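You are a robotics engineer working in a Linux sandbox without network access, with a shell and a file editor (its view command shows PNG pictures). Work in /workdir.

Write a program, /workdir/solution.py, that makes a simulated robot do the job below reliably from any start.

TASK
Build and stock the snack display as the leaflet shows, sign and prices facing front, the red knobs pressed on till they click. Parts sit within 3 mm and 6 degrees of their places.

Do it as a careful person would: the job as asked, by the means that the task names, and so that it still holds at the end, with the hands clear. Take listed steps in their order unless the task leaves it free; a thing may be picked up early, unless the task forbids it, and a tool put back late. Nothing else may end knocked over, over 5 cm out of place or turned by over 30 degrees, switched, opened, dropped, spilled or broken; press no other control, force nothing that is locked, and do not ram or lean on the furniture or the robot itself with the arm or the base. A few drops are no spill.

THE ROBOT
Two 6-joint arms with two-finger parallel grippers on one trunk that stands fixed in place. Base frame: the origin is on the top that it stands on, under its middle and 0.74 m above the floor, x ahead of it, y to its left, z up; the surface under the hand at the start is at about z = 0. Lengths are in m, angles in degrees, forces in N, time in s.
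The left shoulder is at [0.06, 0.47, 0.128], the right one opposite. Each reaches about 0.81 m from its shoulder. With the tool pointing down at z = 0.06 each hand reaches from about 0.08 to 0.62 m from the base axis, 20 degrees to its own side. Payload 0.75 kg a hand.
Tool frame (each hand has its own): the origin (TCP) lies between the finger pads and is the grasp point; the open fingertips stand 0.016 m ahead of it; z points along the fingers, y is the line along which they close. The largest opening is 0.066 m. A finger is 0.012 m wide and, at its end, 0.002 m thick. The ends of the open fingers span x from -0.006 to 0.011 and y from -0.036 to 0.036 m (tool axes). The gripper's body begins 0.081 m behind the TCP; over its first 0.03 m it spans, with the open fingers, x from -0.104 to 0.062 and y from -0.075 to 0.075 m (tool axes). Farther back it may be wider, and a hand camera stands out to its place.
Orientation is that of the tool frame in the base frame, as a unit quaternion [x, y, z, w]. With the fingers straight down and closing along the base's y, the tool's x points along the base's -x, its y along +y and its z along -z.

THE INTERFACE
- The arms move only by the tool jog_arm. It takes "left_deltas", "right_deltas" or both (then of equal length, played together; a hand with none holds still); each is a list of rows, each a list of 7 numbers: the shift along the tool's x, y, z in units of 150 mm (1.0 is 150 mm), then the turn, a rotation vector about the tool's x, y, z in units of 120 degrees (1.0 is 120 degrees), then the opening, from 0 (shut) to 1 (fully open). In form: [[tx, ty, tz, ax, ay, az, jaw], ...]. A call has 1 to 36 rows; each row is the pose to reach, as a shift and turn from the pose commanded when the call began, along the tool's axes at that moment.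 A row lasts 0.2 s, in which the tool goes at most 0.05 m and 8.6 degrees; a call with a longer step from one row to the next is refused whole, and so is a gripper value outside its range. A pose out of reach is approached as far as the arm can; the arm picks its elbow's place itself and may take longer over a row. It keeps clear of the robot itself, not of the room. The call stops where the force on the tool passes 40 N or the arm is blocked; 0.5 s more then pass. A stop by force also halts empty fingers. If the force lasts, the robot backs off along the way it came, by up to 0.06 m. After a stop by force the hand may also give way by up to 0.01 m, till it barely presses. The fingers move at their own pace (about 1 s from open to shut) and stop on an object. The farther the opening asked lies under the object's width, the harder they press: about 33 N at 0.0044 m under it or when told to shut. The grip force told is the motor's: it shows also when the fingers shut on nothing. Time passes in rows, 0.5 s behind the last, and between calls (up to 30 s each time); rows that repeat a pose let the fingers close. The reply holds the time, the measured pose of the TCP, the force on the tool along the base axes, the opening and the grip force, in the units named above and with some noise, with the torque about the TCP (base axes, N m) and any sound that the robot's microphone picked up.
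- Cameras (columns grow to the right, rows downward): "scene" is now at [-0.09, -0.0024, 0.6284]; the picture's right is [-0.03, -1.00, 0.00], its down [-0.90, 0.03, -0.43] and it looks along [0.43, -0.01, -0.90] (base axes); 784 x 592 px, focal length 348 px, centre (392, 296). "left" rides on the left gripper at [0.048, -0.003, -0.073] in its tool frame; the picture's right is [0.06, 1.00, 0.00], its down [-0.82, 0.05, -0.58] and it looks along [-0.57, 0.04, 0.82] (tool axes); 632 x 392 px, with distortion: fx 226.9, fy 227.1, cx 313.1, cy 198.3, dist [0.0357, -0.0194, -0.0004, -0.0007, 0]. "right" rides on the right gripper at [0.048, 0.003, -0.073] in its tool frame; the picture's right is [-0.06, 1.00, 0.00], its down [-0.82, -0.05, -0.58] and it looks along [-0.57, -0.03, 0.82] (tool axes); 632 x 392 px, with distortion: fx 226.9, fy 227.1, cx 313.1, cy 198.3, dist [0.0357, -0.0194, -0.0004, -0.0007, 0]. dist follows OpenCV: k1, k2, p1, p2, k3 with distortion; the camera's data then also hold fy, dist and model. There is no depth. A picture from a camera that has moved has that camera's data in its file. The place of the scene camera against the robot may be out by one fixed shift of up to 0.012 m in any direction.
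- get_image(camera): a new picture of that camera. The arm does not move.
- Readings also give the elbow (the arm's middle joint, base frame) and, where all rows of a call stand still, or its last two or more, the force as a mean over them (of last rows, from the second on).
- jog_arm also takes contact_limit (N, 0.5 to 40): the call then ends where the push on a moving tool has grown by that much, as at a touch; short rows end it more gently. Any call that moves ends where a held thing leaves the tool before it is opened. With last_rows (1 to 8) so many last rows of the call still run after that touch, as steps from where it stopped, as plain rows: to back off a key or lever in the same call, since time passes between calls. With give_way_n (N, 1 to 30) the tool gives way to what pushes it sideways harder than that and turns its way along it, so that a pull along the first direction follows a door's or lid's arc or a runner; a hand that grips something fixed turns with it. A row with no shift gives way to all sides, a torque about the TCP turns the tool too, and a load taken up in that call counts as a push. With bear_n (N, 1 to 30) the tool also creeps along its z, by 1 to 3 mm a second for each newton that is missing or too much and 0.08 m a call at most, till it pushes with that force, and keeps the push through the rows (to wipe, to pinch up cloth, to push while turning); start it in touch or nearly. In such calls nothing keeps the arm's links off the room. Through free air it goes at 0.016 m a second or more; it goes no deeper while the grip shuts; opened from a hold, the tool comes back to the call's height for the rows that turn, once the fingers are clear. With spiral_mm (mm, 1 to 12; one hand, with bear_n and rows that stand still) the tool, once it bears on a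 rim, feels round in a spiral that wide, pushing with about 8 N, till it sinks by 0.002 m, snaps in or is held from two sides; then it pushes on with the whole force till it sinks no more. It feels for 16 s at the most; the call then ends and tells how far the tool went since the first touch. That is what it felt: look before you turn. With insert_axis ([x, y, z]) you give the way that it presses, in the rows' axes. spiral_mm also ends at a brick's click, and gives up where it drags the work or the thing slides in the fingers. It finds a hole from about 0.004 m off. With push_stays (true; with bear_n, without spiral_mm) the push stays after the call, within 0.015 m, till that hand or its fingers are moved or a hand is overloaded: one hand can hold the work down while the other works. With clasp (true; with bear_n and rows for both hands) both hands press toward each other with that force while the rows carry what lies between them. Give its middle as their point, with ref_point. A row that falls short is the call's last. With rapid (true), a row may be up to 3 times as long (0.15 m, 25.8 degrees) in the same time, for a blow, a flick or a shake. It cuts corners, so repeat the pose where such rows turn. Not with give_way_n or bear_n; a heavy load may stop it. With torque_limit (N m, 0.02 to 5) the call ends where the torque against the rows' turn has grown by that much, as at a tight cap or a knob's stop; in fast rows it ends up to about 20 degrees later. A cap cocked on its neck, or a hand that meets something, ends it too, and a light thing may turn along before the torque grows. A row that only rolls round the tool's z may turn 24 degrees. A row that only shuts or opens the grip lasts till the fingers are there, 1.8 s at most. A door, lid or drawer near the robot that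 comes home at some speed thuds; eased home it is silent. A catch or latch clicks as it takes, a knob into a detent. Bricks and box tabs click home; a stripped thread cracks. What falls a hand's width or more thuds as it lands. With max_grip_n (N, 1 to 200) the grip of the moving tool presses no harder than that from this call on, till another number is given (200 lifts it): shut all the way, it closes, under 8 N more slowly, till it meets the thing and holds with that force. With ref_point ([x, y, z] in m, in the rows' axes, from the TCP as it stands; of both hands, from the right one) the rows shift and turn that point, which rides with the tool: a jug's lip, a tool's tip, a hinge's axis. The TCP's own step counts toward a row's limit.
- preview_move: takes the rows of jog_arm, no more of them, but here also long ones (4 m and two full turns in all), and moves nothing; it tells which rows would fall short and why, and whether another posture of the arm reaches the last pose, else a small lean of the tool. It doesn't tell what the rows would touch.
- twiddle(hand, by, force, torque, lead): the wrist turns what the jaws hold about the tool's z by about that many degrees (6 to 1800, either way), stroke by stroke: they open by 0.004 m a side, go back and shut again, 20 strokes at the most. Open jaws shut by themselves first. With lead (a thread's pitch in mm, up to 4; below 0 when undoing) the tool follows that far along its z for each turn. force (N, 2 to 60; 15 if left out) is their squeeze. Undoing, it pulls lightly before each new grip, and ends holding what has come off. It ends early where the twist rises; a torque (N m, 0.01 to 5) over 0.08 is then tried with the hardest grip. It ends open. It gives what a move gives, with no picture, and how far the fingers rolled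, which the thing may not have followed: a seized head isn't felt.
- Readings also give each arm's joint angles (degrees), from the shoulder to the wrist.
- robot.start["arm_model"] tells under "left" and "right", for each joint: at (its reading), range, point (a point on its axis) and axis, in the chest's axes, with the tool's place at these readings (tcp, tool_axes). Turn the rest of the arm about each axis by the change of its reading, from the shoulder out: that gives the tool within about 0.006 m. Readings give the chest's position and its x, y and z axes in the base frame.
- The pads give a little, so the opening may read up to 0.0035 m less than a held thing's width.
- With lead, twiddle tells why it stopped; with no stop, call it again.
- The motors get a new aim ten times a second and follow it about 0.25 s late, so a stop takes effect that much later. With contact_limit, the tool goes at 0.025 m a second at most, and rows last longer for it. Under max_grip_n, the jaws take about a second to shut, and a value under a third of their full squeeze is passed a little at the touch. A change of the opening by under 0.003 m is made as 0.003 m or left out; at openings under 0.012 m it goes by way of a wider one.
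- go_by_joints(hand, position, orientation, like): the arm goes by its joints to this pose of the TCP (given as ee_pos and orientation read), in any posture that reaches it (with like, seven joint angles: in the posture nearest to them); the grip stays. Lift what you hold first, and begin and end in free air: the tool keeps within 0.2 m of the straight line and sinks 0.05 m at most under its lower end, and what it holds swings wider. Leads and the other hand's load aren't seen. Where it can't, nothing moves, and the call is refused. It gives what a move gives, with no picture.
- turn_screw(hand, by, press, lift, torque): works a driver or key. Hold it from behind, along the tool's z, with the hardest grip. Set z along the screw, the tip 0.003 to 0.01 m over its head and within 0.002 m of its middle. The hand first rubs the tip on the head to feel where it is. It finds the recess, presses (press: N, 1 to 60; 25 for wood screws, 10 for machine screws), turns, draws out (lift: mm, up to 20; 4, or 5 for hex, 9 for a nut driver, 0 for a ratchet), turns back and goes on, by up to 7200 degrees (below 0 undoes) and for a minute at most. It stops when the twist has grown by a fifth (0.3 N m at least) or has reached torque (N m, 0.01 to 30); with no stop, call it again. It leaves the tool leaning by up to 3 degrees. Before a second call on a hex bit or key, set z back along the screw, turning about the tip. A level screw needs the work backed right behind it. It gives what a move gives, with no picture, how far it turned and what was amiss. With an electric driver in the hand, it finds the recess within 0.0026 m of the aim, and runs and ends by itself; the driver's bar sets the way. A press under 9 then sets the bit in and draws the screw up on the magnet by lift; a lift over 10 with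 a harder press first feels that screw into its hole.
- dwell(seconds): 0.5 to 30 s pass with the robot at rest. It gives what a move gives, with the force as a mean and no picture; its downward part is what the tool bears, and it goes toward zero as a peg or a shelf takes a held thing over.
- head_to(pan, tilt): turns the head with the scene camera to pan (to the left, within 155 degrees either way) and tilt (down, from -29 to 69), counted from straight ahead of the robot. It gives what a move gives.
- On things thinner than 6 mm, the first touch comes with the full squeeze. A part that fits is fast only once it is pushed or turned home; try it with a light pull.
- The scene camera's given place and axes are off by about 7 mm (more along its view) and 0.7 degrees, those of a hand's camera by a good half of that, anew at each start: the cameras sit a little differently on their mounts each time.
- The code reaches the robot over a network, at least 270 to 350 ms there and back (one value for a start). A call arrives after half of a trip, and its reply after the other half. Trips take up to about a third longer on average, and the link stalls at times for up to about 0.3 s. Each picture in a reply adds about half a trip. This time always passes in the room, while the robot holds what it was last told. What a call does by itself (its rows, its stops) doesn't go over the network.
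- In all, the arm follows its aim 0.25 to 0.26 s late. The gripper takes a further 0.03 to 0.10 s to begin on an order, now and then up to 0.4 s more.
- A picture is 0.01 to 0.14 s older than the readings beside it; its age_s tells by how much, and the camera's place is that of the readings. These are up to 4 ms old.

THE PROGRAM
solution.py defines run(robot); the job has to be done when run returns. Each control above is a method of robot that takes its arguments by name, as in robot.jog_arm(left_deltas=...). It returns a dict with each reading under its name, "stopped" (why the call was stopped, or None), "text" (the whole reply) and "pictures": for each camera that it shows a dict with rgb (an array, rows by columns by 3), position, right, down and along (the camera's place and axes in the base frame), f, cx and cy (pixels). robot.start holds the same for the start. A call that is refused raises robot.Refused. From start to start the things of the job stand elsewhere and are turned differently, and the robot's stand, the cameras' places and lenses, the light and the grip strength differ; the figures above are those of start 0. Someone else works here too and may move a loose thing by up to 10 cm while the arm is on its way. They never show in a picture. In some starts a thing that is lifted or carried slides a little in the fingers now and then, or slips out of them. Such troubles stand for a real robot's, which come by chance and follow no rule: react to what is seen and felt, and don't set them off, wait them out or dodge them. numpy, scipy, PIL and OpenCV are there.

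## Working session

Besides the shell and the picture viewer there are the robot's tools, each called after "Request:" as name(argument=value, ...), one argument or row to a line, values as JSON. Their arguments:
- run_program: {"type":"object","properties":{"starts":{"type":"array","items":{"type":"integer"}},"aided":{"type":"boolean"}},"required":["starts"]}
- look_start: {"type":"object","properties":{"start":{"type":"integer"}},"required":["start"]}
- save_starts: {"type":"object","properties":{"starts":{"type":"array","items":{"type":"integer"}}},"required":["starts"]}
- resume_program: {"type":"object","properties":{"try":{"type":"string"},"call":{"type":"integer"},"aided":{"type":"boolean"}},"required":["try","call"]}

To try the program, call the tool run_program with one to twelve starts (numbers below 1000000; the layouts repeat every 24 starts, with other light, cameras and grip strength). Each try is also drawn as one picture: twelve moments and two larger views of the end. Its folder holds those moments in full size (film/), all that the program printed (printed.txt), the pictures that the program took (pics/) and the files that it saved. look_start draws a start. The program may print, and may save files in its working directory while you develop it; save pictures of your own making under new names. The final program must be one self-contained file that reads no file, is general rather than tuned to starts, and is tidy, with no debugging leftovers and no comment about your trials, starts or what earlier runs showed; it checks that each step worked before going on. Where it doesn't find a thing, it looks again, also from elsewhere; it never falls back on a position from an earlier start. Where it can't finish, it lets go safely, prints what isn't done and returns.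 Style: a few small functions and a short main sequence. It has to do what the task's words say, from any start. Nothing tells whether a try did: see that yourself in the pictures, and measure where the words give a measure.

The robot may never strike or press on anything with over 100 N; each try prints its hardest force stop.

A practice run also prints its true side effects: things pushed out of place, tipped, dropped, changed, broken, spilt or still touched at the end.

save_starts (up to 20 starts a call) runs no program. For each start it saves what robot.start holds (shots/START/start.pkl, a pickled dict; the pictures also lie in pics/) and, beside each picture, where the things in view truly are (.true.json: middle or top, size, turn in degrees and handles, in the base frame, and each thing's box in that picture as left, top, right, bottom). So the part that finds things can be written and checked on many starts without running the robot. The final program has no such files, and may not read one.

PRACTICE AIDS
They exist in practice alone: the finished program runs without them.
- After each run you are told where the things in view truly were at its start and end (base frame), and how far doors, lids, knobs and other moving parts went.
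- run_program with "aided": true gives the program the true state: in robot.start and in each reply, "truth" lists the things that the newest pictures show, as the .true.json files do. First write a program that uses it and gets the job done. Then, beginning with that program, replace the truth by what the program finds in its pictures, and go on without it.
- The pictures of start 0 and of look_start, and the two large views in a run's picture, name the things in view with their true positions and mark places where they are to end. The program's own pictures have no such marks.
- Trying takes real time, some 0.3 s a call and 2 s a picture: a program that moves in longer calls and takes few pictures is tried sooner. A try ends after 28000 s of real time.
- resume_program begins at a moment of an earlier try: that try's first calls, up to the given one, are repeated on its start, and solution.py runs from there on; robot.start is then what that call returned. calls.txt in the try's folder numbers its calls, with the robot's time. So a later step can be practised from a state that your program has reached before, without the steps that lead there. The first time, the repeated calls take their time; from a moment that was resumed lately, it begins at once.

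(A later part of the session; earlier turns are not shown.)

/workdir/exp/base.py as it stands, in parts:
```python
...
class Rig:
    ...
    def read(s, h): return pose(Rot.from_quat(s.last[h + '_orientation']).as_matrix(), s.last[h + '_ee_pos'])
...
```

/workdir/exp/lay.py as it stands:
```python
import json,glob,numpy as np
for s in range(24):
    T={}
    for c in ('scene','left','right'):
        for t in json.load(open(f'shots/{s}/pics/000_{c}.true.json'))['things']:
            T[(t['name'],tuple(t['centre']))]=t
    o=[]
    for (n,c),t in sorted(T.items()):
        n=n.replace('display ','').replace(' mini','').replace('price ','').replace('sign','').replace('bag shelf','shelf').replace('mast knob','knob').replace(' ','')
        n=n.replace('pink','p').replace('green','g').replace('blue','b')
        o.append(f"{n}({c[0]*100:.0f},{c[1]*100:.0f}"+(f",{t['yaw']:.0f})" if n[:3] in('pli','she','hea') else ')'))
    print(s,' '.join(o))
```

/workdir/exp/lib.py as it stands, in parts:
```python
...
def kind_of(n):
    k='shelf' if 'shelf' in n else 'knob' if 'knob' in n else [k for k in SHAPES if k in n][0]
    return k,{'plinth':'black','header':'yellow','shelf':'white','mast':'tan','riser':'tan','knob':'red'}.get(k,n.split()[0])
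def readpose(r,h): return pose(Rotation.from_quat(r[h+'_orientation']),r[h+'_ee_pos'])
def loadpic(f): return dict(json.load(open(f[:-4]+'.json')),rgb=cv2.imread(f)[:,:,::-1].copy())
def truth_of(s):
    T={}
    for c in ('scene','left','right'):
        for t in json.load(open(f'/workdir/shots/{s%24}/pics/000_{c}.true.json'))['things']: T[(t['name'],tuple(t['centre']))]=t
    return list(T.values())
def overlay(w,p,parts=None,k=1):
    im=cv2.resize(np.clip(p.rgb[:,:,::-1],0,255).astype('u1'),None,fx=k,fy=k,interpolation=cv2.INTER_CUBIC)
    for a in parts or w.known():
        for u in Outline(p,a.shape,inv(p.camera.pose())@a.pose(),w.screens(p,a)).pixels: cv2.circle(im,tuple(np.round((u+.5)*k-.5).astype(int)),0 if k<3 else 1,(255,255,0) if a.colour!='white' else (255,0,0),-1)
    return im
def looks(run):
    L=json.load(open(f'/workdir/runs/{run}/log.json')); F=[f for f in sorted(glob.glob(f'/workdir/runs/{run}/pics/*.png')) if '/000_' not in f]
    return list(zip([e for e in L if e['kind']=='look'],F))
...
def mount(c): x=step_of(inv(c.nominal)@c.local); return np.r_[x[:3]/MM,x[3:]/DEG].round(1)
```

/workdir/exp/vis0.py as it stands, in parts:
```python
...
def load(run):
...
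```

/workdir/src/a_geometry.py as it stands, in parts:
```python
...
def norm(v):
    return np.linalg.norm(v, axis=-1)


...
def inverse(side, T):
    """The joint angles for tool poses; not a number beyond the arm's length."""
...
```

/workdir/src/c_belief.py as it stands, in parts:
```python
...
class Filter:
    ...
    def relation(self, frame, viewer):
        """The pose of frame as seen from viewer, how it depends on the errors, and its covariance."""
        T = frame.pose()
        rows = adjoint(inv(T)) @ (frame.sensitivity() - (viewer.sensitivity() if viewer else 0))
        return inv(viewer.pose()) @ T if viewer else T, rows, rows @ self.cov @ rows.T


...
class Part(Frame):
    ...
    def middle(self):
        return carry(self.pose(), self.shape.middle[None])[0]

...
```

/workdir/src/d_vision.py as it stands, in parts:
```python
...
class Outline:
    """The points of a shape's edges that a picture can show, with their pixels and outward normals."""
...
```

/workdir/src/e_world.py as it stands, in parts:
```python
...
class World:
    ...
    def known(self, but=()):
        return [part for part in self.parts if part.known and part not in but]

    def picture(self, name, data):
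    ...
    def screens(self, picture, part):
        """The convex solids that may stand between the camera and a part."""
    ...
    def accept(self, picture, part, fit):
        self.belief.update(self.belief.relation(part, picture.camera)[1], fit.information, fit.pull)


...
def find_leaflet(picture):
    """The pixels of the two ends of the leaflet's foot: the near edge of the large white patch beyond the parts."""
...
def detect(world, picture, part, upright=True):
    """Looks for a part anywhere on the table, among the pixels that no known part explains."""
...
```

```bash
cd /workdir; python exp/lay.py | cut -c1-420; ls shots/0 shots/0/pics runs/007_start9 runs/007_start9/pics; cat exp/e3.py
```

```text
0 shelf(0,26,115) shelf(31,36,-77) bbag(10,-30) bbag(26,-45) plinth(35,-7,-87) gbag(15,-20) gbag(34,-42) gtag(27,-36) header(50,26,81) pbag(24,-29) pbag(42,-43) ptag(38,-52) riser(8,-5) riser(18,1) mast(42,-23) mast(42,-35)
1 shelf(37,34,93) shelf(58,22,-105) bbag(18,-27) bbag(22,8) plinth(39,1,-89) gbag(6,-28) gbag(22,-48) gtag(32,-18) header(47,36,103) pbag(36,-31) pbag(46,-29) ptag(37,-24) riser(7,11) riser(17,30) mast(39,-16) mast(44,-20)
2 shelf(32,23,-90) shelf(40,26,-91) bbag(21,-49) bbag(53,2) plinth(27,-6,-4) gbag(34,-38) gbag(47,-44) gtag(44,-26) header(53,34,48) pbag(14,-25) pbag(50,-7) ptag(36,-23) riser(24,21) riser(39,10) mast(44,-21) mast(48,-28)
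3 shelf(33,36,-92) shelf(39,37,-92) bbag(26,-42) bbag(31,-27) plinth(39,6,-100) gbag(22,-32) gbag(38,-14) gtag(34,-36) header(59,37,-45) pbag(18,-20) pbag(48,-26) ptag(20,-13) riser(20,8) riser(47,25) mast(41,-20) mast(49,-17)
4 shelf(29,29,-89) shelf(38,33,98) bbag(16,-8) bbag(24,-47) plinth(32,1,91) gbag(18,-24) gbag(38,-32) gtag(9,-2) header(55,22,97) pbag(2,-29) pbag(27,-30) ptag(10,-23) riser(-1,20) riser(14,5) mast(33,-22) mast(38,-24)
5 shelf(23,37,-91) shelf(33,40,-88) bbag(27,-40) bbag(37,-28) plinth(28,6,-80) gbag(2,-25) gbag(23,-30) gtag(19,-18) header(48,26,-113) pbag(14,-18) pbag(34,-39) ptag(9,4) riser(3,12) riser(8,29) mast(31,-13) mast(32,-18)
6 shelf(27,32,-88) shelf(37,31,-87) bbag(9,-18) bbag(25,-19) plinth(34,2,-88) gbag(3,-27) gbag(18,-35) gtag(18,11) header(52,26,34) pbag(10,-32) pbag(34,-27) ptag(28,-44) riser(4,11) riser(15,-6) mast(34,-15) mast(42,-19)
7 shelf(33,36,-92) shelf(42,35,-91) bbag(24,-3) bbag(34,-9) plinth(42,9,-178) gbag(30,-38) gbag(48,-27) gtag(11,3) header(54,36,90) pbag(18,3) pbag(45,-40) ptag(7,-11) riser(19,16) riser(22,23) mast(36,-18) mast(42,-10)
8 shelf(26,31,-91) shelf(34,31,-90) bbag(4,-20) bbag(51,0) plinth(29,4,13) gbag(20,-21) gbag(34,-46) gtag(14,-16) header(48,39,-20) pbag(24,-35) pbag(35,-33) ptag(42,-31) riser(16,23) riser(51,29) mast(35,-28) mast(37,-14)
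9 shelf(32,40,-86) shelf(40,38,-90) bbag(24,-26) bbag(44,-39) plinth(36,7,-91) gbag(10,2) gbag(13,-10) gtag(17,22) header(61,40,91) pbag(32,-35) pbag(36,-44) ptag(27,-12) riser(16,29) riser(46,32) mast(42,-22) mast(43,-10)
10 shelf(31,32,88) shelf(41,36,-90) bbag(7,-19) bbag(36,-26) plinth(36,-1,-93) gbag(44,-34) gbag(51,14) gtag(37,-31) header(56,35,148) pbag(24,-45) pbag(27,-27) ptag(40,-46) riser(19,21) riser(22,7) mast(43,-22) mast(46,-27)
11 shelf(33,51,-88) shelf(41,34,-92) bbag(25,1) bbag(32,-4) plinth(43,10,-179) gbag(19,-19) gbag(44,-42) gtag(46,-8) header(61,33,-93) pbag(14,-34) pbag(30,-12) ptag(32,-20) riser(23,28) riser(50,27) mast(40,-18) mast(40,-8)
12 shelf(32,29,-93) shelf(44,24,-86) bbag(27,-36) bbag(34,-24) plinth(28,-5,-19) gbag(40,-52) gbag(51,12) gtag(46,-34) header(59,31,-56) pbag(13,-27) pbag(33,-41) ptag(46,-42) riser(15,32) riser(53,-6) mast(38,-33) mast(47,-21)
13 shelf(33,46,86) shelf(41,22,-3) bbag(33,-13) bbag(36,-24) plinth(35,4,171) gbag(10,-8) gbag(28,-27) gtag(41,-29) header(51,36,44) pbag(22,-14) pbag(42,-35) ptag(20,-38) riser(17,-7) riser(64,11) mast(47,-13) mast(49,-19)
14 shelf(30,33,-90) shelf(38,28,81) bbag(21,-2) bbag(41,-22) plinth(38,-0,-96) gbag(16,-24) gbag(21,6) gtag(17,15) header(53,28,-130) pbag(16,-32) pbag(33,-30) ptag(24,-11) riser(15,2) riser(22,50) mast(35,-25) mast(56,-6)
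15 shelf(31,28,90) shelf(38,27,-94) bbag(33,-36) bbag(42,-32) plinth(44,-1,0) gbag(21,-43) gbag(33,-51) gtag(36,-25) header(57,26,37) pbag(16,-14) pbag(45,-50) ptag(16,-26) riser(10,14) riser(19,16) mast(43,-25) mast(47,-20)
16 shelf(12,23,-98) shelf(34,36,-96) bbag(20,-32) bbag(25,-13) plinth(40,-6,-89) gbag(38,-42) gbag(56,-1) gtag(22,-3) header(45,24,96) pbag(26,-22) pbag(48,-42) ptag(32,-50) riser(29,15) riser(35,17) mast(44,-28) mast(44,-22)
17 shelf(32,47,74) shelf(43,43,93) bbag(8,-25) bbag(22,-14) plinth(40,8,-85) gbag(19,1) gbag(37,-43) gtag(24,10) header(58,41,128) pbag(26,-29) pbag(59,4) ptag(29,-21) riser(11,10) riser(20,29) mast(37,-22) mast(42,-19)
18 shelf(29,58,-12) shelf(59,19,-106) bbag(37,-21) bbag(47,-30) plinth(38,4,-90) gbag(6,-32) gbag(20,11) gtag(21,-36) header(42,34,-153) pbag(29,-18) pbag(37,-29) ptag(36,-43) riser(10,15) riser(29,22) mast(44,-23) mast(49,-17)
19 shelf(29,33,-90) shelf(41,36,-94) bbag(17,-33) bbag(19,-11) plinth(40,6,-90) gbag(24,-1) gbag(34,-34) gtag(40,-35) header(46,37,-91) pbag(19,-22) pbag(29,-13) ptag(40,-43) riser(25,8) riser(57,29) mast(38,-18) mast(50,-19)
20 shelf(33,40,-88) shelf(40,36,-91) bbag(25,-13) bbag(34,-18) plinth(32,6,86) gbag(10,-23) gbag(52,10) gtag(17,-13) header(57,28,-19) pbag(20,-34) pbag(33,-27) ptag(32,-36) riser(22,51) riser(27,30) mast(44,-18) mast(47,-11)
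21 shelf(33,38,-85) shelf(39,36,-90) bbag(43,-10) bbag(56,14) plinth(39,8,-92) gbag(14,-34) gbag(21,-13) gtag(13,-1) header(55,38,4) pbag(30,-12) pbag(43,-24) ptag(12,-25) riser(15,36) riser(24,16) mast(38,-19) mast(48,-17)
22 shelf(32,29,-90) shelf(43,29,-87) bbag(18,-36) bbag(57,-6) plinth(38,1,179) gbag(22,-24) gbag(46,-36) gtag(20,-14) header(56,26,100) pbag(29,-16) pbag(40,-51) ptag(43,-14) riser(15,19) riser(34,44) mast(36,-17) mast(45,-22)
23 shelf(32,44,-89) shelf(41,35,-92) bbag(30,-12) bbag(30,-43) plinth(38,6,-90) gbag(39,-22) gbag(54,16) gtag(40,-37) header(52,33,-107) pbag(13,-11) pbag(17,-33) ptag(12,-22) riser(18,5) riser(23,17) mast(36,-16) mast(44,-12)
runs/007_start9:
calls.txt
film
film.png
log.json
pics
printed.txt
solution.py

runs/007_start9/pics:
000_left.json
000_left.png
000_right.json
000_right.png
000_scene.json
000_scene.png
005_left.json
005_left.png
007_left.json
007_left.png
009_left.json
009_left.png
015_left.json
015_left.png
017_left.json
017_left.png
020_left.json
020_left.png
022_left.json
022_left.png
025_left.json
025_left.png
027_left.json
027_left.png
033_left.json
033_left.png
035_left.json
035_left.png
038_left.json
038_left.png
044_left.json
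044_left.png
047_left.json
047_left.png
049_left.json
049_left.png
051_left.json
051_left.png
054_left.json
054_left.png

shots/0:
pics
start.pkl

shots/0/pics:
000_left.json
000_left.png
000_left.true.json
000_right.json
000_right.png
000_right.true.json
000_scene.json
000_scene.png
000_scene.true.json
def run(robot):
    g = Rig(robot)
    truth = {}
    for t in robot.start['truth']: truth.setdefault(t['name'], []).append(t)
    def reach(h, T):
        q = ik(h, T)
        return q is not None and q[2] > np.radians(35) and np.all(q > LOW + 0.08) and np.all(q < HIGH - 0.08)
    def up(h):
        T = g.cmd[h].copy(); T[2, 3] = 0.27
        while not reach(h, T): T[:2, 3] += 0.02 * (np.array([0.06, 0.47 * SIDE[h]]) - T[:2, 3])
        g.move(h, T, step=0.045)
    def views(h, c, L, tag):
        first = True
        for (d, z, yaw, pitch) in L:
            T = tool([c[0] - d * np.cos(np.radians(yaw)), c[1] - d * np.sin(np.radians(yaw)), z], yaw, pitch)
            if not reach(h, T): print('skip', h, tag, d, z, yaw, pitch); continue
            if first:
                U = T.copy(); U[2, 3] = 0.27
                while not reach(h, U): U[:2, 3] += 0.02 * (np.array([0.06, 0.47 * SIDE[h]]) - U[:2, 3])
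                g.move(h, U, step=0.045, turn=8); first = False
            g.move(h, T, hold=2, step=0.04, turn=8); g.look(h, tag)
        up(h)
    P = truth['display plinth'][0]['centre']
    if abs(P[0] - 0.359) < 0.003:
        h = 'left'; up(h)
        views(h, [0.237, 0.378], [(0.0,0.12,-20,0),(0.0,0.07,-20,0),(0.03,0.06,-20,25),(0.05,0.06,-20,40)], 'knob')
        views(h, [0.169, 0.224], [(0.0,0.12,-17,0),(0.0,0.07,-17,0),(0.0,0.07,-60,0),(0.0,0.07,-107,0),(0.0,0.07,-150,0),(0.0,0.07,-197,0)], 'tag')
        views(h, [0.464, 0.318], [(0.0,0.1,-40,0),(0.03,0.09,-40,25),(0.06,0.085,-40,40)], 'riser')
        g.move(h, tool([0.35, 0.45, 0.3]))
        g.move(h, tool([0.5, 0.45, 0.3], 0, 70))
        for j in (1.0, 0.75, 0.5, 0.25, 0.0):
            g.move(h, g.cmd[h], jaw=j, hold=2); g.look(h, 'finger')
    elif abs(P[0] - 0.292) < 0.003:
        h = 'right'; up(h)
        m = truth['sign mast'][1]['centre']
        views(h, m, [(0.08,0.26,60,0),(0.11,0.2,60,0),(0.10,0.2,60,25),(0.07,0.22,60,40),(0.11,0.15,60,10)], 'mast')
        g.move(h, tool([0.3, -0.45, 0.35]))
        g.move(h, tool([0.4, -0.65, 0.35], -30, 70))
        for j in (1.0, 0.75, 0.5, 0.25, 0.0):
            g.move(h, g.cmd[h], jaw=j, hold=2); g.look(h, 'finger')
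    else:
        h = 'right'; up(h)
        b = min(truth['green mini bag'], key=lambda t: t['centre'][0]); y = (b['yaw'] + 90 + 90) % 180 - 90
        print(b, y)
        views(h, b['centre'], [(0.0,0.17,y,0),(0.02,0.125,y,0),(0.06,0.115,y,15),(0.03,0.12,y+45,0),(0.0,0.13,y+90,0),(0.05,0.12,y+90,0),(0.08,0.11,y+90,20),(0.03,0.12,y+135,0),(0.03,0.12,y+180,0)], 'bag')
    g.save()
```

View /workdir/start0/pics/000_scene.png

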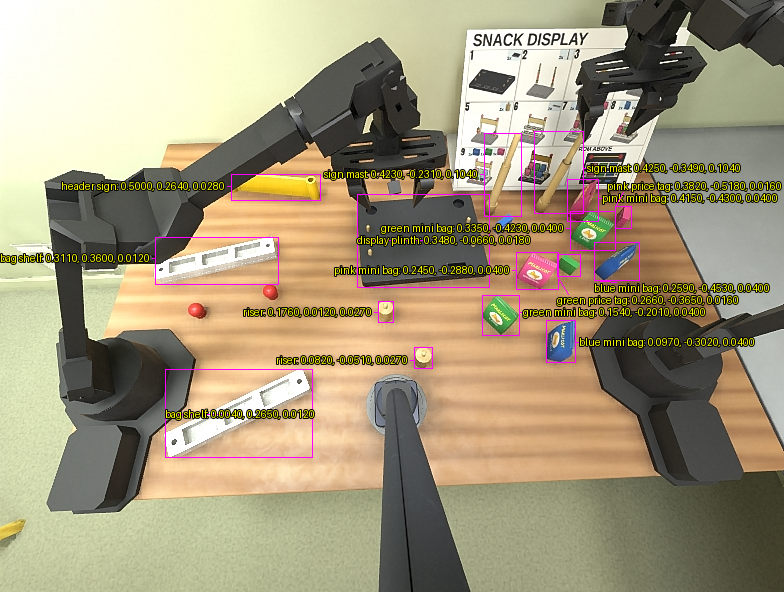

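```bash
cd /workdir; python - <<'E'
import json
d=json.load(open('shots/0/pics/000_scene.true.json'))
print({k:v for k,v in d.items() if k!='things'})
for t in d['things']: print(t)
E
cat runs/008_start9/calls.txt | head -30; cat exp/e4.py | head -80
```

```text
{'time_s': 0.0}
{'name': 'display plinth', 'centre': [0.348, -0.066, 0.018], 'size': [0.26, 0.204, 0.036], 'yaw': -87.0, 'tilt': 0, 'foot_top_z': [0.0, 0.036], 'box': [357, 194, 489, 287]}
{'name': 'riser', 'centre': [0.176, 0.012, 0.027], 'size': [0.028, 0.028, 0.054], 'yaw': -144.0, 'tilt': 0, 'foot_top_z': [0.0, 0.054], 'box': [378, 301, 393, 322]}
{'name': 'bag shelf', 'centre': [0.004, 0.265, 0.012], 'size': [0.24, 0.04, 0.024], 'yaw': 115.0, 'tilt': 0, 'foot_top_z': [0.0, 0.024], 'box': [165, 369, 312, 457]}
{'name': 'pink mini bag', 'centre': [0.245, -0.288, 0.04], 'size': [0.052, 0.026, 0.08], 'yaw': 56.0, 'tilt': 0, 'foot_top_z': [0.0, 0.08], 'box': [516, 252, 558, 289]}
{'name': 'green mini bag', 'centre': [0.335, -0.423, 0.04], 'size': [0.052, 0.026, 0.08], 'yaw': -132.0, 'tilt': 0, 'foot_top_z': [0.0, 0.08], 'box': [570, 211, 615, 250]}
{'name': 'blue mini bag', 'centre': [0.097, -0.302, 0.04], 'size': [0.052, 0.026, 0.08], 'yaw': 164.0, 'tilt': 0, 'foot_top_z': [0.0, 0.08], 'box': [546, 320, 575, 362]}
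{'name': 'sign mast', 'centre': [0.423, -0.231, 0.104], 'size': [0.024, 0.024, 0.208], 'yaw': -82.0, 'tilt': 0, 'foot_top_z': [0.0, 0.208], 'box': [484, 133, 521, 216]}
{'name': 'riser', 'centre': [0.082, -0.051, 0.027], 'size': [0.028, 0.028, 0.054], 'yaw': 103.0, 'tilt': 0, 'foot_top_z': [0.0, 0.054], 'box': [414, 347, 432, 368]}
{'name': 'bag shelf', 'centre': [0.311, 0.36, 0.012], 'size': [0.24, 0.04, 0.024], 'yaw': -77.0, 'tilt': 0, 'foot_top_z': [0.0, 0.024], 'box': [155, 237, 278, 284]}
{'name': 'pink mini bag', 'centre': [0.415, -0.43, 0.04], 'size': [0.052, 0.026, 0.08], 'yaw': -34.0, 'tilt': 0, 'foot_top_z': [0.0, 0.08], 'box': [567, 179, 598, 221]}
{'name': 'green mini bag', 'centre': [0.154, -0.201, 0.04], 'size': [0.052, 0.026, 0.08], 'yaw': 37.0, 'tilt': 0, 'foot_top_z': [0.0, 0.08], 'box': [482, 295, 519, 335]}
{'name': 'blue mini bag', 'centre': [0.259, -0.453, 0.04], 'size': [0.052, 0.026, 0.08], 'yaw': 123.0, 'tilt': 0, 'foot_top_z': [0.0, 0.08], 'box': [594, 242, 639, 280]}
{'name': 'sign mast', 'centre': [0.425, -0.349, 0.104], 'size': [0.024, 0.024, 0.208], 'yaw': -67.0, 'tilt': 0, 'foot_top_z': [0.0, 0.208], 'box': [534, 131, 583, 213]}
{'name': 'header sign', 'centre': [0.5, 0.264, 0.028], 'size': [0.218, 0.022, 0.055], 'yaw': 81.0, 'tilt': 0, 'foot_top_z': [0.0, 0.055], 'box': [231, 174, 320, 200]}
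{'name': 'pink price tag', 'centre': [0.382, -0.518, 0.016], 'size': [0.036, 0.014, 0.032], 'yaw': 153.0, 'tilt': 0, 'foot_top_z': [0.0, 0.032], 'box': [615, 206, 631, 228]}
{'name': 'green price tag', 'centre': [0.266, -0.365, 0.016], 'size': [0.036, 0.014, 0.032], 'yaw': 44.0, 'tilt': 0, 'foot_top_z': [0.0, 0.032], 'box': [557, 254, 580, 276]}
1 1.6 s jog_arm
2 4.8 s jog_arm
3 6.5 s jog_arm
4 9.6 s jog_arm
5 11.0 s head_to
6 11.4 s get_image
7 15.4 s jog_arm
8 15.8 s get_image
9 19.7 s jog_arm
10 20.0 s get_image
11 24.1 s jog_arm
def run(robot):
    g = Rig(robot)
    def ok(h, T):
        q = ik(h, T)
        return q is not None and q[2] > np.radians(35) and q[4] > 0.3 and np.all(q > LOW + 0.08) and np.all(q < HIGH - 0.08)
    def joint(h, T):
        a, b = ik(h, g.cmd[h]), ik(h, T)
        n = 1
        while True:
            P = [fk(h, a + (b - a) * k / n) for k in range(n + 1)]
            D = [inv(x) @ y for x, y in zip(P, P[1:])]
            if max(np.linalg.norm(d[:3, 3]) for d in D) < 0.045 and max(np.linalg.norm(rotvec(d[:3, :3])) for d in D) < 0.135: break
            n += 1
        P = P[1:] + [P[-1]] * 2
        for k in range(0, len(P), 16):
            rows = [list((inv(g.cmd[h]) @ p)[:3, 3] / 0.15) + list(np.degrees(rotvec((inv(g.cmd[h]) @ p)[:3, :3])) / 120) + [g.jaw[h]] for p in P[k:k + 16]]
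            g.last = robot.jog_arm(**{h + '_deltas': rows}); g.cmd[h] = P[k:k + 16][-1]
        g.note(kind='move', hand=h)
    def show(h, tag):
        r = g.last; T = g.read(h)
        print(tag, 't', r['time'], 'err mm', ((T[:3, 3] - g.cmd[h][:3, 3]) * 1000).round(1), 'z', T[2, 3], 'lead', np.degrees(ik(h, g.cmd[h]) - ik(h, T)).round(2), 'F', r[h + '_contact_force'], r.get(h + '_mean force'), r['stopped'], [k for k in r if 'reach' in k])
    for h in SIDE:
        T = g.cmd[h].copy(); T[2, 3] = 0.28
        while not ok(h, T): T[:2, 3] += 0.02 * (np.array([0.06, 0.47 * SIDE[h]]) - T[:2, 3])
        g.move(h, T); joint(h, tool([0.25, 0.45 * SIDE[h], 0.28]))
    g.last = robot.head_to(pan=0, tilt=58); p = g.look('scene', 'survey')
    P = [t for t in robot.start['truth'] if 'plinth' in t['name']][0]['centre']
    h = 'left'
    if abs(P[0] - 0.359) < 0.003:
        eye = np.array(p['position'])
        for col, tag in ((1, 'side'), (0, 'front')):
            best = None
            for c in ([0.2, 0.1, 0.33], [0.25, 0.12, 0.35], [0.2, 0.2, 0.33], [0.28, 0.2, 0.33]):
                v = (eye - c) / np.linalg.norm(eye - c)
                for sg in (1, -1):
                    for a in np.radians(np.arange(0, 360, 10)):
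                        e1 = np.cross(v, [0, 0, 1]); e1 /= np.linalg.norm(e1); z = np.cos(a) * e1 + np.sin(a) * np.cross(v, e1)
                        R = np.array([np.cross(sg * v, z), sg * v, z]).T if col == 1 else np.array([sg * v, np.cross(z, sg * v), z]).T
                        T = pose(R, c + 0.08 * z)
                        if ok(h, T) and T[2, 3] > 0.24 and T[0, 3] > 0.17:
                            q = ik(h, T); s = abs(q[3]) + 0.3 * abs(q[5]) + abs(q[4] - 0.9)
                            if best is None or s < best[0]: best = s, T
            print(tag, best)
            if best: joint(h, best[1]); show(h, tag); g.look('scene', tag)
        joint(h, tool([0.25, 0.45, 0.28]))
    else:
        for c, yaw, pitch in (([0.14, 0.13], -60, 0), ([0.32, 0.49], 5, 0), ([0.58, 0.50], 5, 40)):
            joint(h, tool(c + [0.2], yaw, pitch)); g.move(h, tool(c + [0.06], yaw, pitch), jaw=0, hold=3); show(h, 'above')
            for hold in (0, 1, 2, 3):
                for z in (0.09, 0.06):
                    g.move(h, tool(c + [z], yaw, pitch), hold=hold); show(h, 'hold %d' % hold)
            for z in (0.02, 0.01, 0.0, -0.01, -0.02, -0.03):
                g.move(h, tool(c + [z], yaw, pitch), hold=4, step=0.01); show(h, 'press %.3f' % z); g.log[-1]['tag'] = 'press'
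                if g.last['stopped'] or abs(g.last[h + '_contact_force'][2]) > 22: break
            for d in ((0.01, 0), (-0.01, 0), (0, 0.01), (0, -0.01)):
                g.move(h, tool([c[0] + d[0], c[1] + d[1], z], yaw, pitch), hold=4, step=0.01); show(h, 'side %s' % (d,)); g.log[-1]['tag'] = 'side'
            g.move(h, tool(c + [0.06], yaw, pitch), hold=3); g.move(h, tool(c + [0.02], yaw, pitch), hold=3); show(h, 'near')
            if pitch == 0 and yaw < 0:
                g.move(h, g.cmd[h], hold=8, bear_n=5); show(h, 'bear'); print(g.last['text'])
            elif pitch == 0:
                g.move(h, tool(c + [-0.02], yaw, pitch), step=0.004, contact_limit=3); show(h, 'contact'); print(g.last['text'])
            else:
                g.move(h, g.cmd[h], hold=8, bear_n=6, spiral_mm=3, insert_axis=list(g.cmd[h][:3, :3].T @ [0, 0, -1])); show(h, 'spiral'); print(g.last['text'])
            g.move(h, g.cmd[h], hold=3); show(h, 'still')
            g.move(h, pose(p=[0, 0, 0.06]) @ g.cmd[h], hold=3); show(h, 'up')
            g.move(h, pose(p=[0, 0, 0.12]) @ g.cmd[h], hold=3); show(h, 'up')
    g.save()
```

```bash
cd /workdir; cat > exp/trk.py <<'E'
exec(open('/workdir/exp/lib.py').read())
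run=sys.argv[1]; s=int(run.split('start')[1]); show=[int(a) for a in sys.argv[2:]]
st=dict(pickle.load(open(f'/workdir/shots/{s}/start.pkl','rb')))
st['pictures']={c:loadpic(f'/workdir/runs/{run}/pics/000_{c}.png') for c in ('scene','left','right')}
w=World({h:inverse(h,readpose(st,h)) for h in SIDES},st['pictures'])
p=w.picture('scene',st['pictures']['scene']); foot=find_leaflet(p)
if foot is not None: w.leaflet_foot=(p,foot)
for a in w.parts:
    detect(w,p,a)
    if a.known and a.mark<0.5: a.known=False
print([str(a) for a in w.parts if not a.known])
ims=[]
for i,(e,f) in enumerate(looks(run)):
    if e['tag']=='finger': continue
    h=e['cam']; t0=time.time()
    if h!='scene': w.widths[h]=e['read'][h+'_width']
    p=w.picture(h,loadpic(f)); o=[]
    todo=[]
    for a in w.known():
        M,_,cov=w.belief.relation(a,p.camera); O=Outline(p,a.shape,M,w.screens(p,a))
        if len(O)>=20 and len(O)/O.whole>0.25: todo.append((len(O),a))
    for n,a in sorted(todo,key=lambda x:-x[0]):
        ft=w.fit(p,a)
        if not ft.count: continue
        ok=ft.quality>0.35 and ft.surprise<30
        o.append(f"{a}[n{ft.count} e{ft.edges:.2f} p{ft.paint:.2f} s{ft.surprise:.0f} d{norm(ft.step[:3])/MM:.1f}{'' if ok else ' X'}]")
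        if ok: w.accept(p,a,ft)
    print(i,e['tag'],h,'%.1fs'%(time.time()-t0),*o)
    if i in show: ims.append(overlay(w,p))
for h in SIDES: print(h,mount(w.cameras[h]),w.tools[h].faults/DEG)
print(mount(w.cameras['scene']))
for a in w.known():
    T=[t for t in truth_of(s) if kind_of(t['name'])==(a.kind,a.colour)]
    if T:
        t=min(T,key=lambda t:norm(a.middle()[:2]-t['centre'][:2])); print(a,((a.middle()[:2]-t['centre'][:2])*1000).round(0),end='; ')
if ims: cv2.imwrite('/workdir/v/a.jpg',np.vstack([np.hstack(ims[i:i+2]) for i in range(0,len(ims),2)]),[1,90])
E
python exp/trk.py 006_start5 1 3 8 12
```

```text
[]
0  scene 0.4s plinth[n269 e0.17 p0.36 s0 d0.3 X] shelf[n211 e0.18 p0.00 s0 d0.2 X] shelf[n200 e0.20 p0.00 s0 d0.1 X] header[n123 e0.00 p0.00 s0 d0.0 X] green bag[n85 e0.05 p0.00 s0 d0.0 X] mast[n78 e0.14 p0.00 s0 d0.1 X] mast[n78 e0.22 p0.05 s0 d0.3 X] blue bag[n78 e0.27 p0.00 s0 d0.2 X] pink bag[n75 e0.25 p0.00 s0 d0.1 X] green bag[n73 e0.41 p0.05 s0 d0.1 X] pink bag[n72 e0.17 p0.00 s0 d0.1 X] blue bag[n66 e0.38 p0.00 s0 d0.4 X] riser[n37 e0.18 p0.00 s0 d0.1 X] riser[n34 e0.15 p0.00 s0 d0.1 X] blue tag[n30 e0.13 p0.00 s0 d0.1 X] pink tag[n29 e0.00 p0.00 s0 d0.0 X] green tag[n29 e0.11 p0.00 s0 d0.1 X] knob[n21 e0.30 p0.31 s0 d0.1 X] knob[n21 e0.16 p0.00 s0 d0.2 X]
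1 plinth left 0.5s plinth[n256 e0.81 p0.99 s8 d21.0] shelf[n274 e0.59 p0.80 s2 d1.3] shelf[n218 e0.71 p0.75 s0 d0.1] mast[n132 e0.76 p0.97 s17 d2.8]
2 plinth left 0.4s plinth[n445 e0.77 p0.98 s1 d0.5] shelf[n163 e0.81 p0.63 s2 d0.6] shelf[n144 e0.60 p0.70 s0 d0.0] header[n84 e0.56 p0.86 s0 d0.4]
3 plinth left 0.5s plinth[n355 e0.87 p0.97 s1 d3.0] header[n202 e0.80 p0.84 s2 d0.5] pink bag[n171 e0.47 p0.51 s0 d0.4] mast[n134 e0.60 p0.60 s2 d0.7] blue bag[n48 e0.66 p0.87 s1 d0.9] blue tag[n27 e0.72 p0.55 s2 d0.6] green tag[n11 e0.84 p0.64 s0 d0.4]
4 plinth left 0.5s plinth[n293 e0.88 p0.89 s1 d0.6] mast[n150 e0.59 p0.90 s1 d0.3] pink bag[n98 e0.48 p0.53 s0 d0.3] green bag[n86 e0.58 p0.73 s0 d0.2] blue bag[n85 e0.59 p0.77 s1 d0.4] blue bag[n77 e0.73 p0.61 s0 d0.3] pink tag[n76 e0.79 p0.67 s0 d0.0] green tag[n40 e0.72 p0.54 s0 d0.3] pink bag[n38 e0.77 p0.89 s0 d0.3] blue tag[n21 e0.79 p0.57 s0 d0.0]
5 plinth left 0.5s plinth[n416 e0.81 p0.96 s2 d1.3] pink bag[n122 e0.65 p0.57 s1 d0.5] mast[n85 e0.63 p0.95 s1 d0.3] blue bag[n51 e0.64 p0.67 s0 d0.2] green bag[n52 e0.78 p0.65 s0 d0.0] green tag[n48 e0.82 p0.55 s0 d0.3] pink tag[n43 e0.72 p0.74 s0 d0.1] blue bag[n25 e0.90 p0.36 s0 d0.0] blue tag[n21 e0.78 p0.41 s0 d0.1]
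6 plinth left 0.5s plinth[n407 e0.81 p0.96 s2 d2.4] mast[n129 e0.46 p0.73 s1 d0.5] blue bag[n78 e0.62 p0.73 s0 d0.3] pink bag[n72 e0.62 p0.67 s0 d0.2] pink tag[n65 e0.65 p0.66 s2 d0.5] blue bag[n56 e0.67 p0.65 s0 d0.2] mast[n53 e0.67 p0.61 s0 d0.2] green bag[n51 e0.62 p0.66 s0 d0.1] green tag[n32 e0.76 p0.57 s0 d0.1] pink bag[n21 e0.37 p0.96 s0 d0.2]
7 plinth left 0.6s plinth[n500 e0.04 p0.42 s2 d0.8 X] header[n166 e0.59 p0.89 s3 d2.5] pink tag[n105 e0.74 p0.63 s1 d0.7] mast[n106 e0.53 p0.61 s6 d0.9] green bag[n53 e0.70 p0.70 s1 d0.6] blue bag[n48 e0.71 p0.78 s0 d0.3] mast[n36 e0.83 p0.41 s0 d0.1] blue bag[n34 e0.59 p0.75 s0 d0.1] pink bag[n30 e0.66 p0.94 s0 d0.0]
8 plinth left 0.4s plinth[n350 e0.02 p0.45 s7 d3.7 X] pink bag[n101 e0.52 p0.50 s0 d1.2] green bag[n84 e0.71 p0.57 s1 d0.5] green tag[n43 e0.75 p0.58 s0 d0.2] pink tag[n39 e0.73 p0.48 s1 d0.6] blue tag[n23 e0.82 p0.51 s0 d0.1]
9 plinth left 0.5s plinth[n362 e0.01 p0.45 s0 d0.7 X] shelf[n221 e0.68 p0.35 s1 d1.3] mast[n141 e0.58 p0.98 s2 d1.0] green bag[n76 e0.85 p0.72 s0 d0.2] riser[n50 e0.83 p0.80 s2 d0.8] pink tag[n47 e0.73 p0.46 s1 d0.4]
10 plinth left 0.5s plinth[n431 e0.01 p0.45 s0 d0.5 X] pink bag[n135 e0.54 p0.60 s0 d0.6] header[n123 e0.74 p0.90 s0 d0.1] mast[n105 e0.61 p0.95 s0 d0.0] riser[n95 e0.83 p0.84 s0 d0.1] green tag[n50 e0.79 p0.60 s0 d0.1] blue tag[n31 e0.77 p0.53 s0 d0.1] pink tag[n29 e0.84 p0.67 s0 d0.1]
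11 plinth left 0.5s plinth[n389 e0.01 p0.34 s0 d0.4 X] shelf[n302 e0.58 p0.83 s1 d1.1] shelf[n102 e0.58 p0.92 s0 d0.3] green tag[n95 e0.79 p0.57 s2 d1.5] header[n78 e0.63 p0.97 s0 d0.3] knob[n54 e0.60 p0.63 s0 d0.1]
12 plinth left 0.4s plinth[n357 e0.01 p0.36 s0 d0.3 X] header[n151 e0.64 p0.78 s0 d0.4] riser[n78 e0.82 p0.81 s0 d0.4] shelf[n73 e0.62 p0.60 s0 d0.2] knob[n36 e0.72 p0.38 s0 d0.5]
13 shelf left 0.3s shelf[n580 e0.67 p0.96 s9 d1.8] header[n107 e0.58 p0.72 s10 d1.7]
14 shelf left 0.3s shelf[n692 e0.75 p0.76 s2 d0.4] header[n123 e0.56 p0.64 s15 d1.7]
15 shelf left 0.4s shelf[n360 e0.81 p0.99 s1 d0.4] shelf[n328 e0.91 p0.85 s2 d0.4] header[n108 e0.80 p0.95 s1 d0.4]
16 shelf left 0.5s shelf[n436 e0.83 p1.00 s3 d1.1] shelf[n346 e0.81 p0.44 s3 d0.4] plinth[n250 e0.11 p0.60 s11 d2.0 X] header[n92 e0.69 p0.95 s1 d0.5] pink tag[n22 e0.55 p0.41 s1 d0.6]
17 shelf left 0.4s plinth[n322 e0.06 p0.47 s0 d0.5 X] shelf[n309 e0.86 p1.00 s1 d0.5] shelf[n240 e0.87 p0.46 s2 d0.3]
18 header left 0.3s header[n420 e0.81 p0.77 s7 d1.7]
19 header left 0.2s header[n519 e0.85 p0.88 s0 d0.2]
20 header left 0.2s header[n224 e0.74 p0.86 s4 d1.2]
21 header left 0.4s plinth[n235 e0.07 p0.05 s2 d1.4 X] header[n195 e0.81 p0.80 s1 d0.8] green tag[n42 e0.76 p0.53 s1 d1.0] pink bag[n39 e0.63 p0.22 s0 d0.1 X] blue bag[n31 e0.92 p0.54 s0 d0.3]
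22 header left 0.3s header[n292 e0.76 p0.94 s2 d0.8] plinth[n275 e0.17 p0.19 s15 d2.3 X] pink tag[n22 e0.31 p0.20 s0 d0.6 X]
23 riser left 0.5s shelf[n384 e0.66 p0.74 s8 d0.4] plinth[n336 e0.06 p0.47 s1 d1.1 X] shelf[n192 e0.64 p0.79 s10 d1.2] riser[n95 e0.68 p1.00 s4 d1.0] pink bag[n81 e0.68 p0.61 s2 d1.5] knob[n60 e0.63 p0.81 s2 d0.5] pink tag[n57 e0.60 p0.59 s2 d0.5] green tag[n35 e0.73 p0.64 s0 d0.1] green bag[n25 e0.72 p0.58 s0 d0.2] blue tag[n25 e0.49 p0.27 s0 d0.2 X]
24 riser left 0.5s plinth[n357 e0.06 p0.49 s1 d0.7 X] shelf[n314 e0.81 p0.65 s2 d0.4] riser[n119 e0.61 p1.00 s1 d0.3] knob[n79 e0.56 p0.73 s1 d0.2] pink tag[n54 e0.70 p0.49 s1 d0.4] pink bag[n44 e0.74 p0.42 s0 d0.2] green tag[n31 e0.65 p0.55 s0 d0.3] blue tag[n20 e0.72 p0.24 s0 d0.2]
25 riser left 0.4s plinth[n360 e0.05 p0.48 s0 d0.3 X] shelf[n307 e0.71 p0.69 s1 d0.2] riser[n123 e0.55 p1.00 s0 d0.1] knob[n80 e0.55 p0.75 s0 d0.1] pink tag[n53 e0.74 p0.50 s0 d0.2] pink bag[n43 e0.74 p0.46 s0 d0.1] green tag[n30 e0.64 p0.56 s0 d0.2]
26 riser left 0.4s plinth[n361 e0.05 p0.49 s0 d0.1 X] shelf[n306 e0.80 p0.66 s0 d0.1] riser[n123 e0.50 p1.00 s0 d0.0] knob[n79 e0.55 p0.76 s0 d0.1] pink tag[n53 e0.73 p0.47 s0 d0.1] pink bag[n43 e0.75 p0.42 s0 d0.0] green tag[n29 e0.65 p0.53 s0 d0.1]
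left [5.9 0.2 1.6 0.2 0.2 0.1] [ 0.32  0.39 -0.42  1.17  0.14  2.07  0.   -0.    0.02 -0.17 -0.21  0.  ]
right [-0.  0.  0.  0.  0.  0.] [0. 0. 0. 0. 0. 0. 0. 0. 0. 0. 0. 0.]
[ 6.8 -6.9 -7.  -0.3  0.5  0.6]
plinth [-4. -4.]; header [-1. -6.]; shelf [-1. -3.]; shelf [ 0. -5.]; pink bag [-9. -6.]; pink bag [-7. -4.]; green bag [-9. -4.]; green bag [-8. -2.]; blue bag [-10.  -6.]; blue bag [-8. -5.]; pink tag [-4. -2.]; green tag [-7. -3.]; mast [-6. -4.]; mast [-7. -5.]; riser [-2. -1.]; riser [-3. -1.]; 
```

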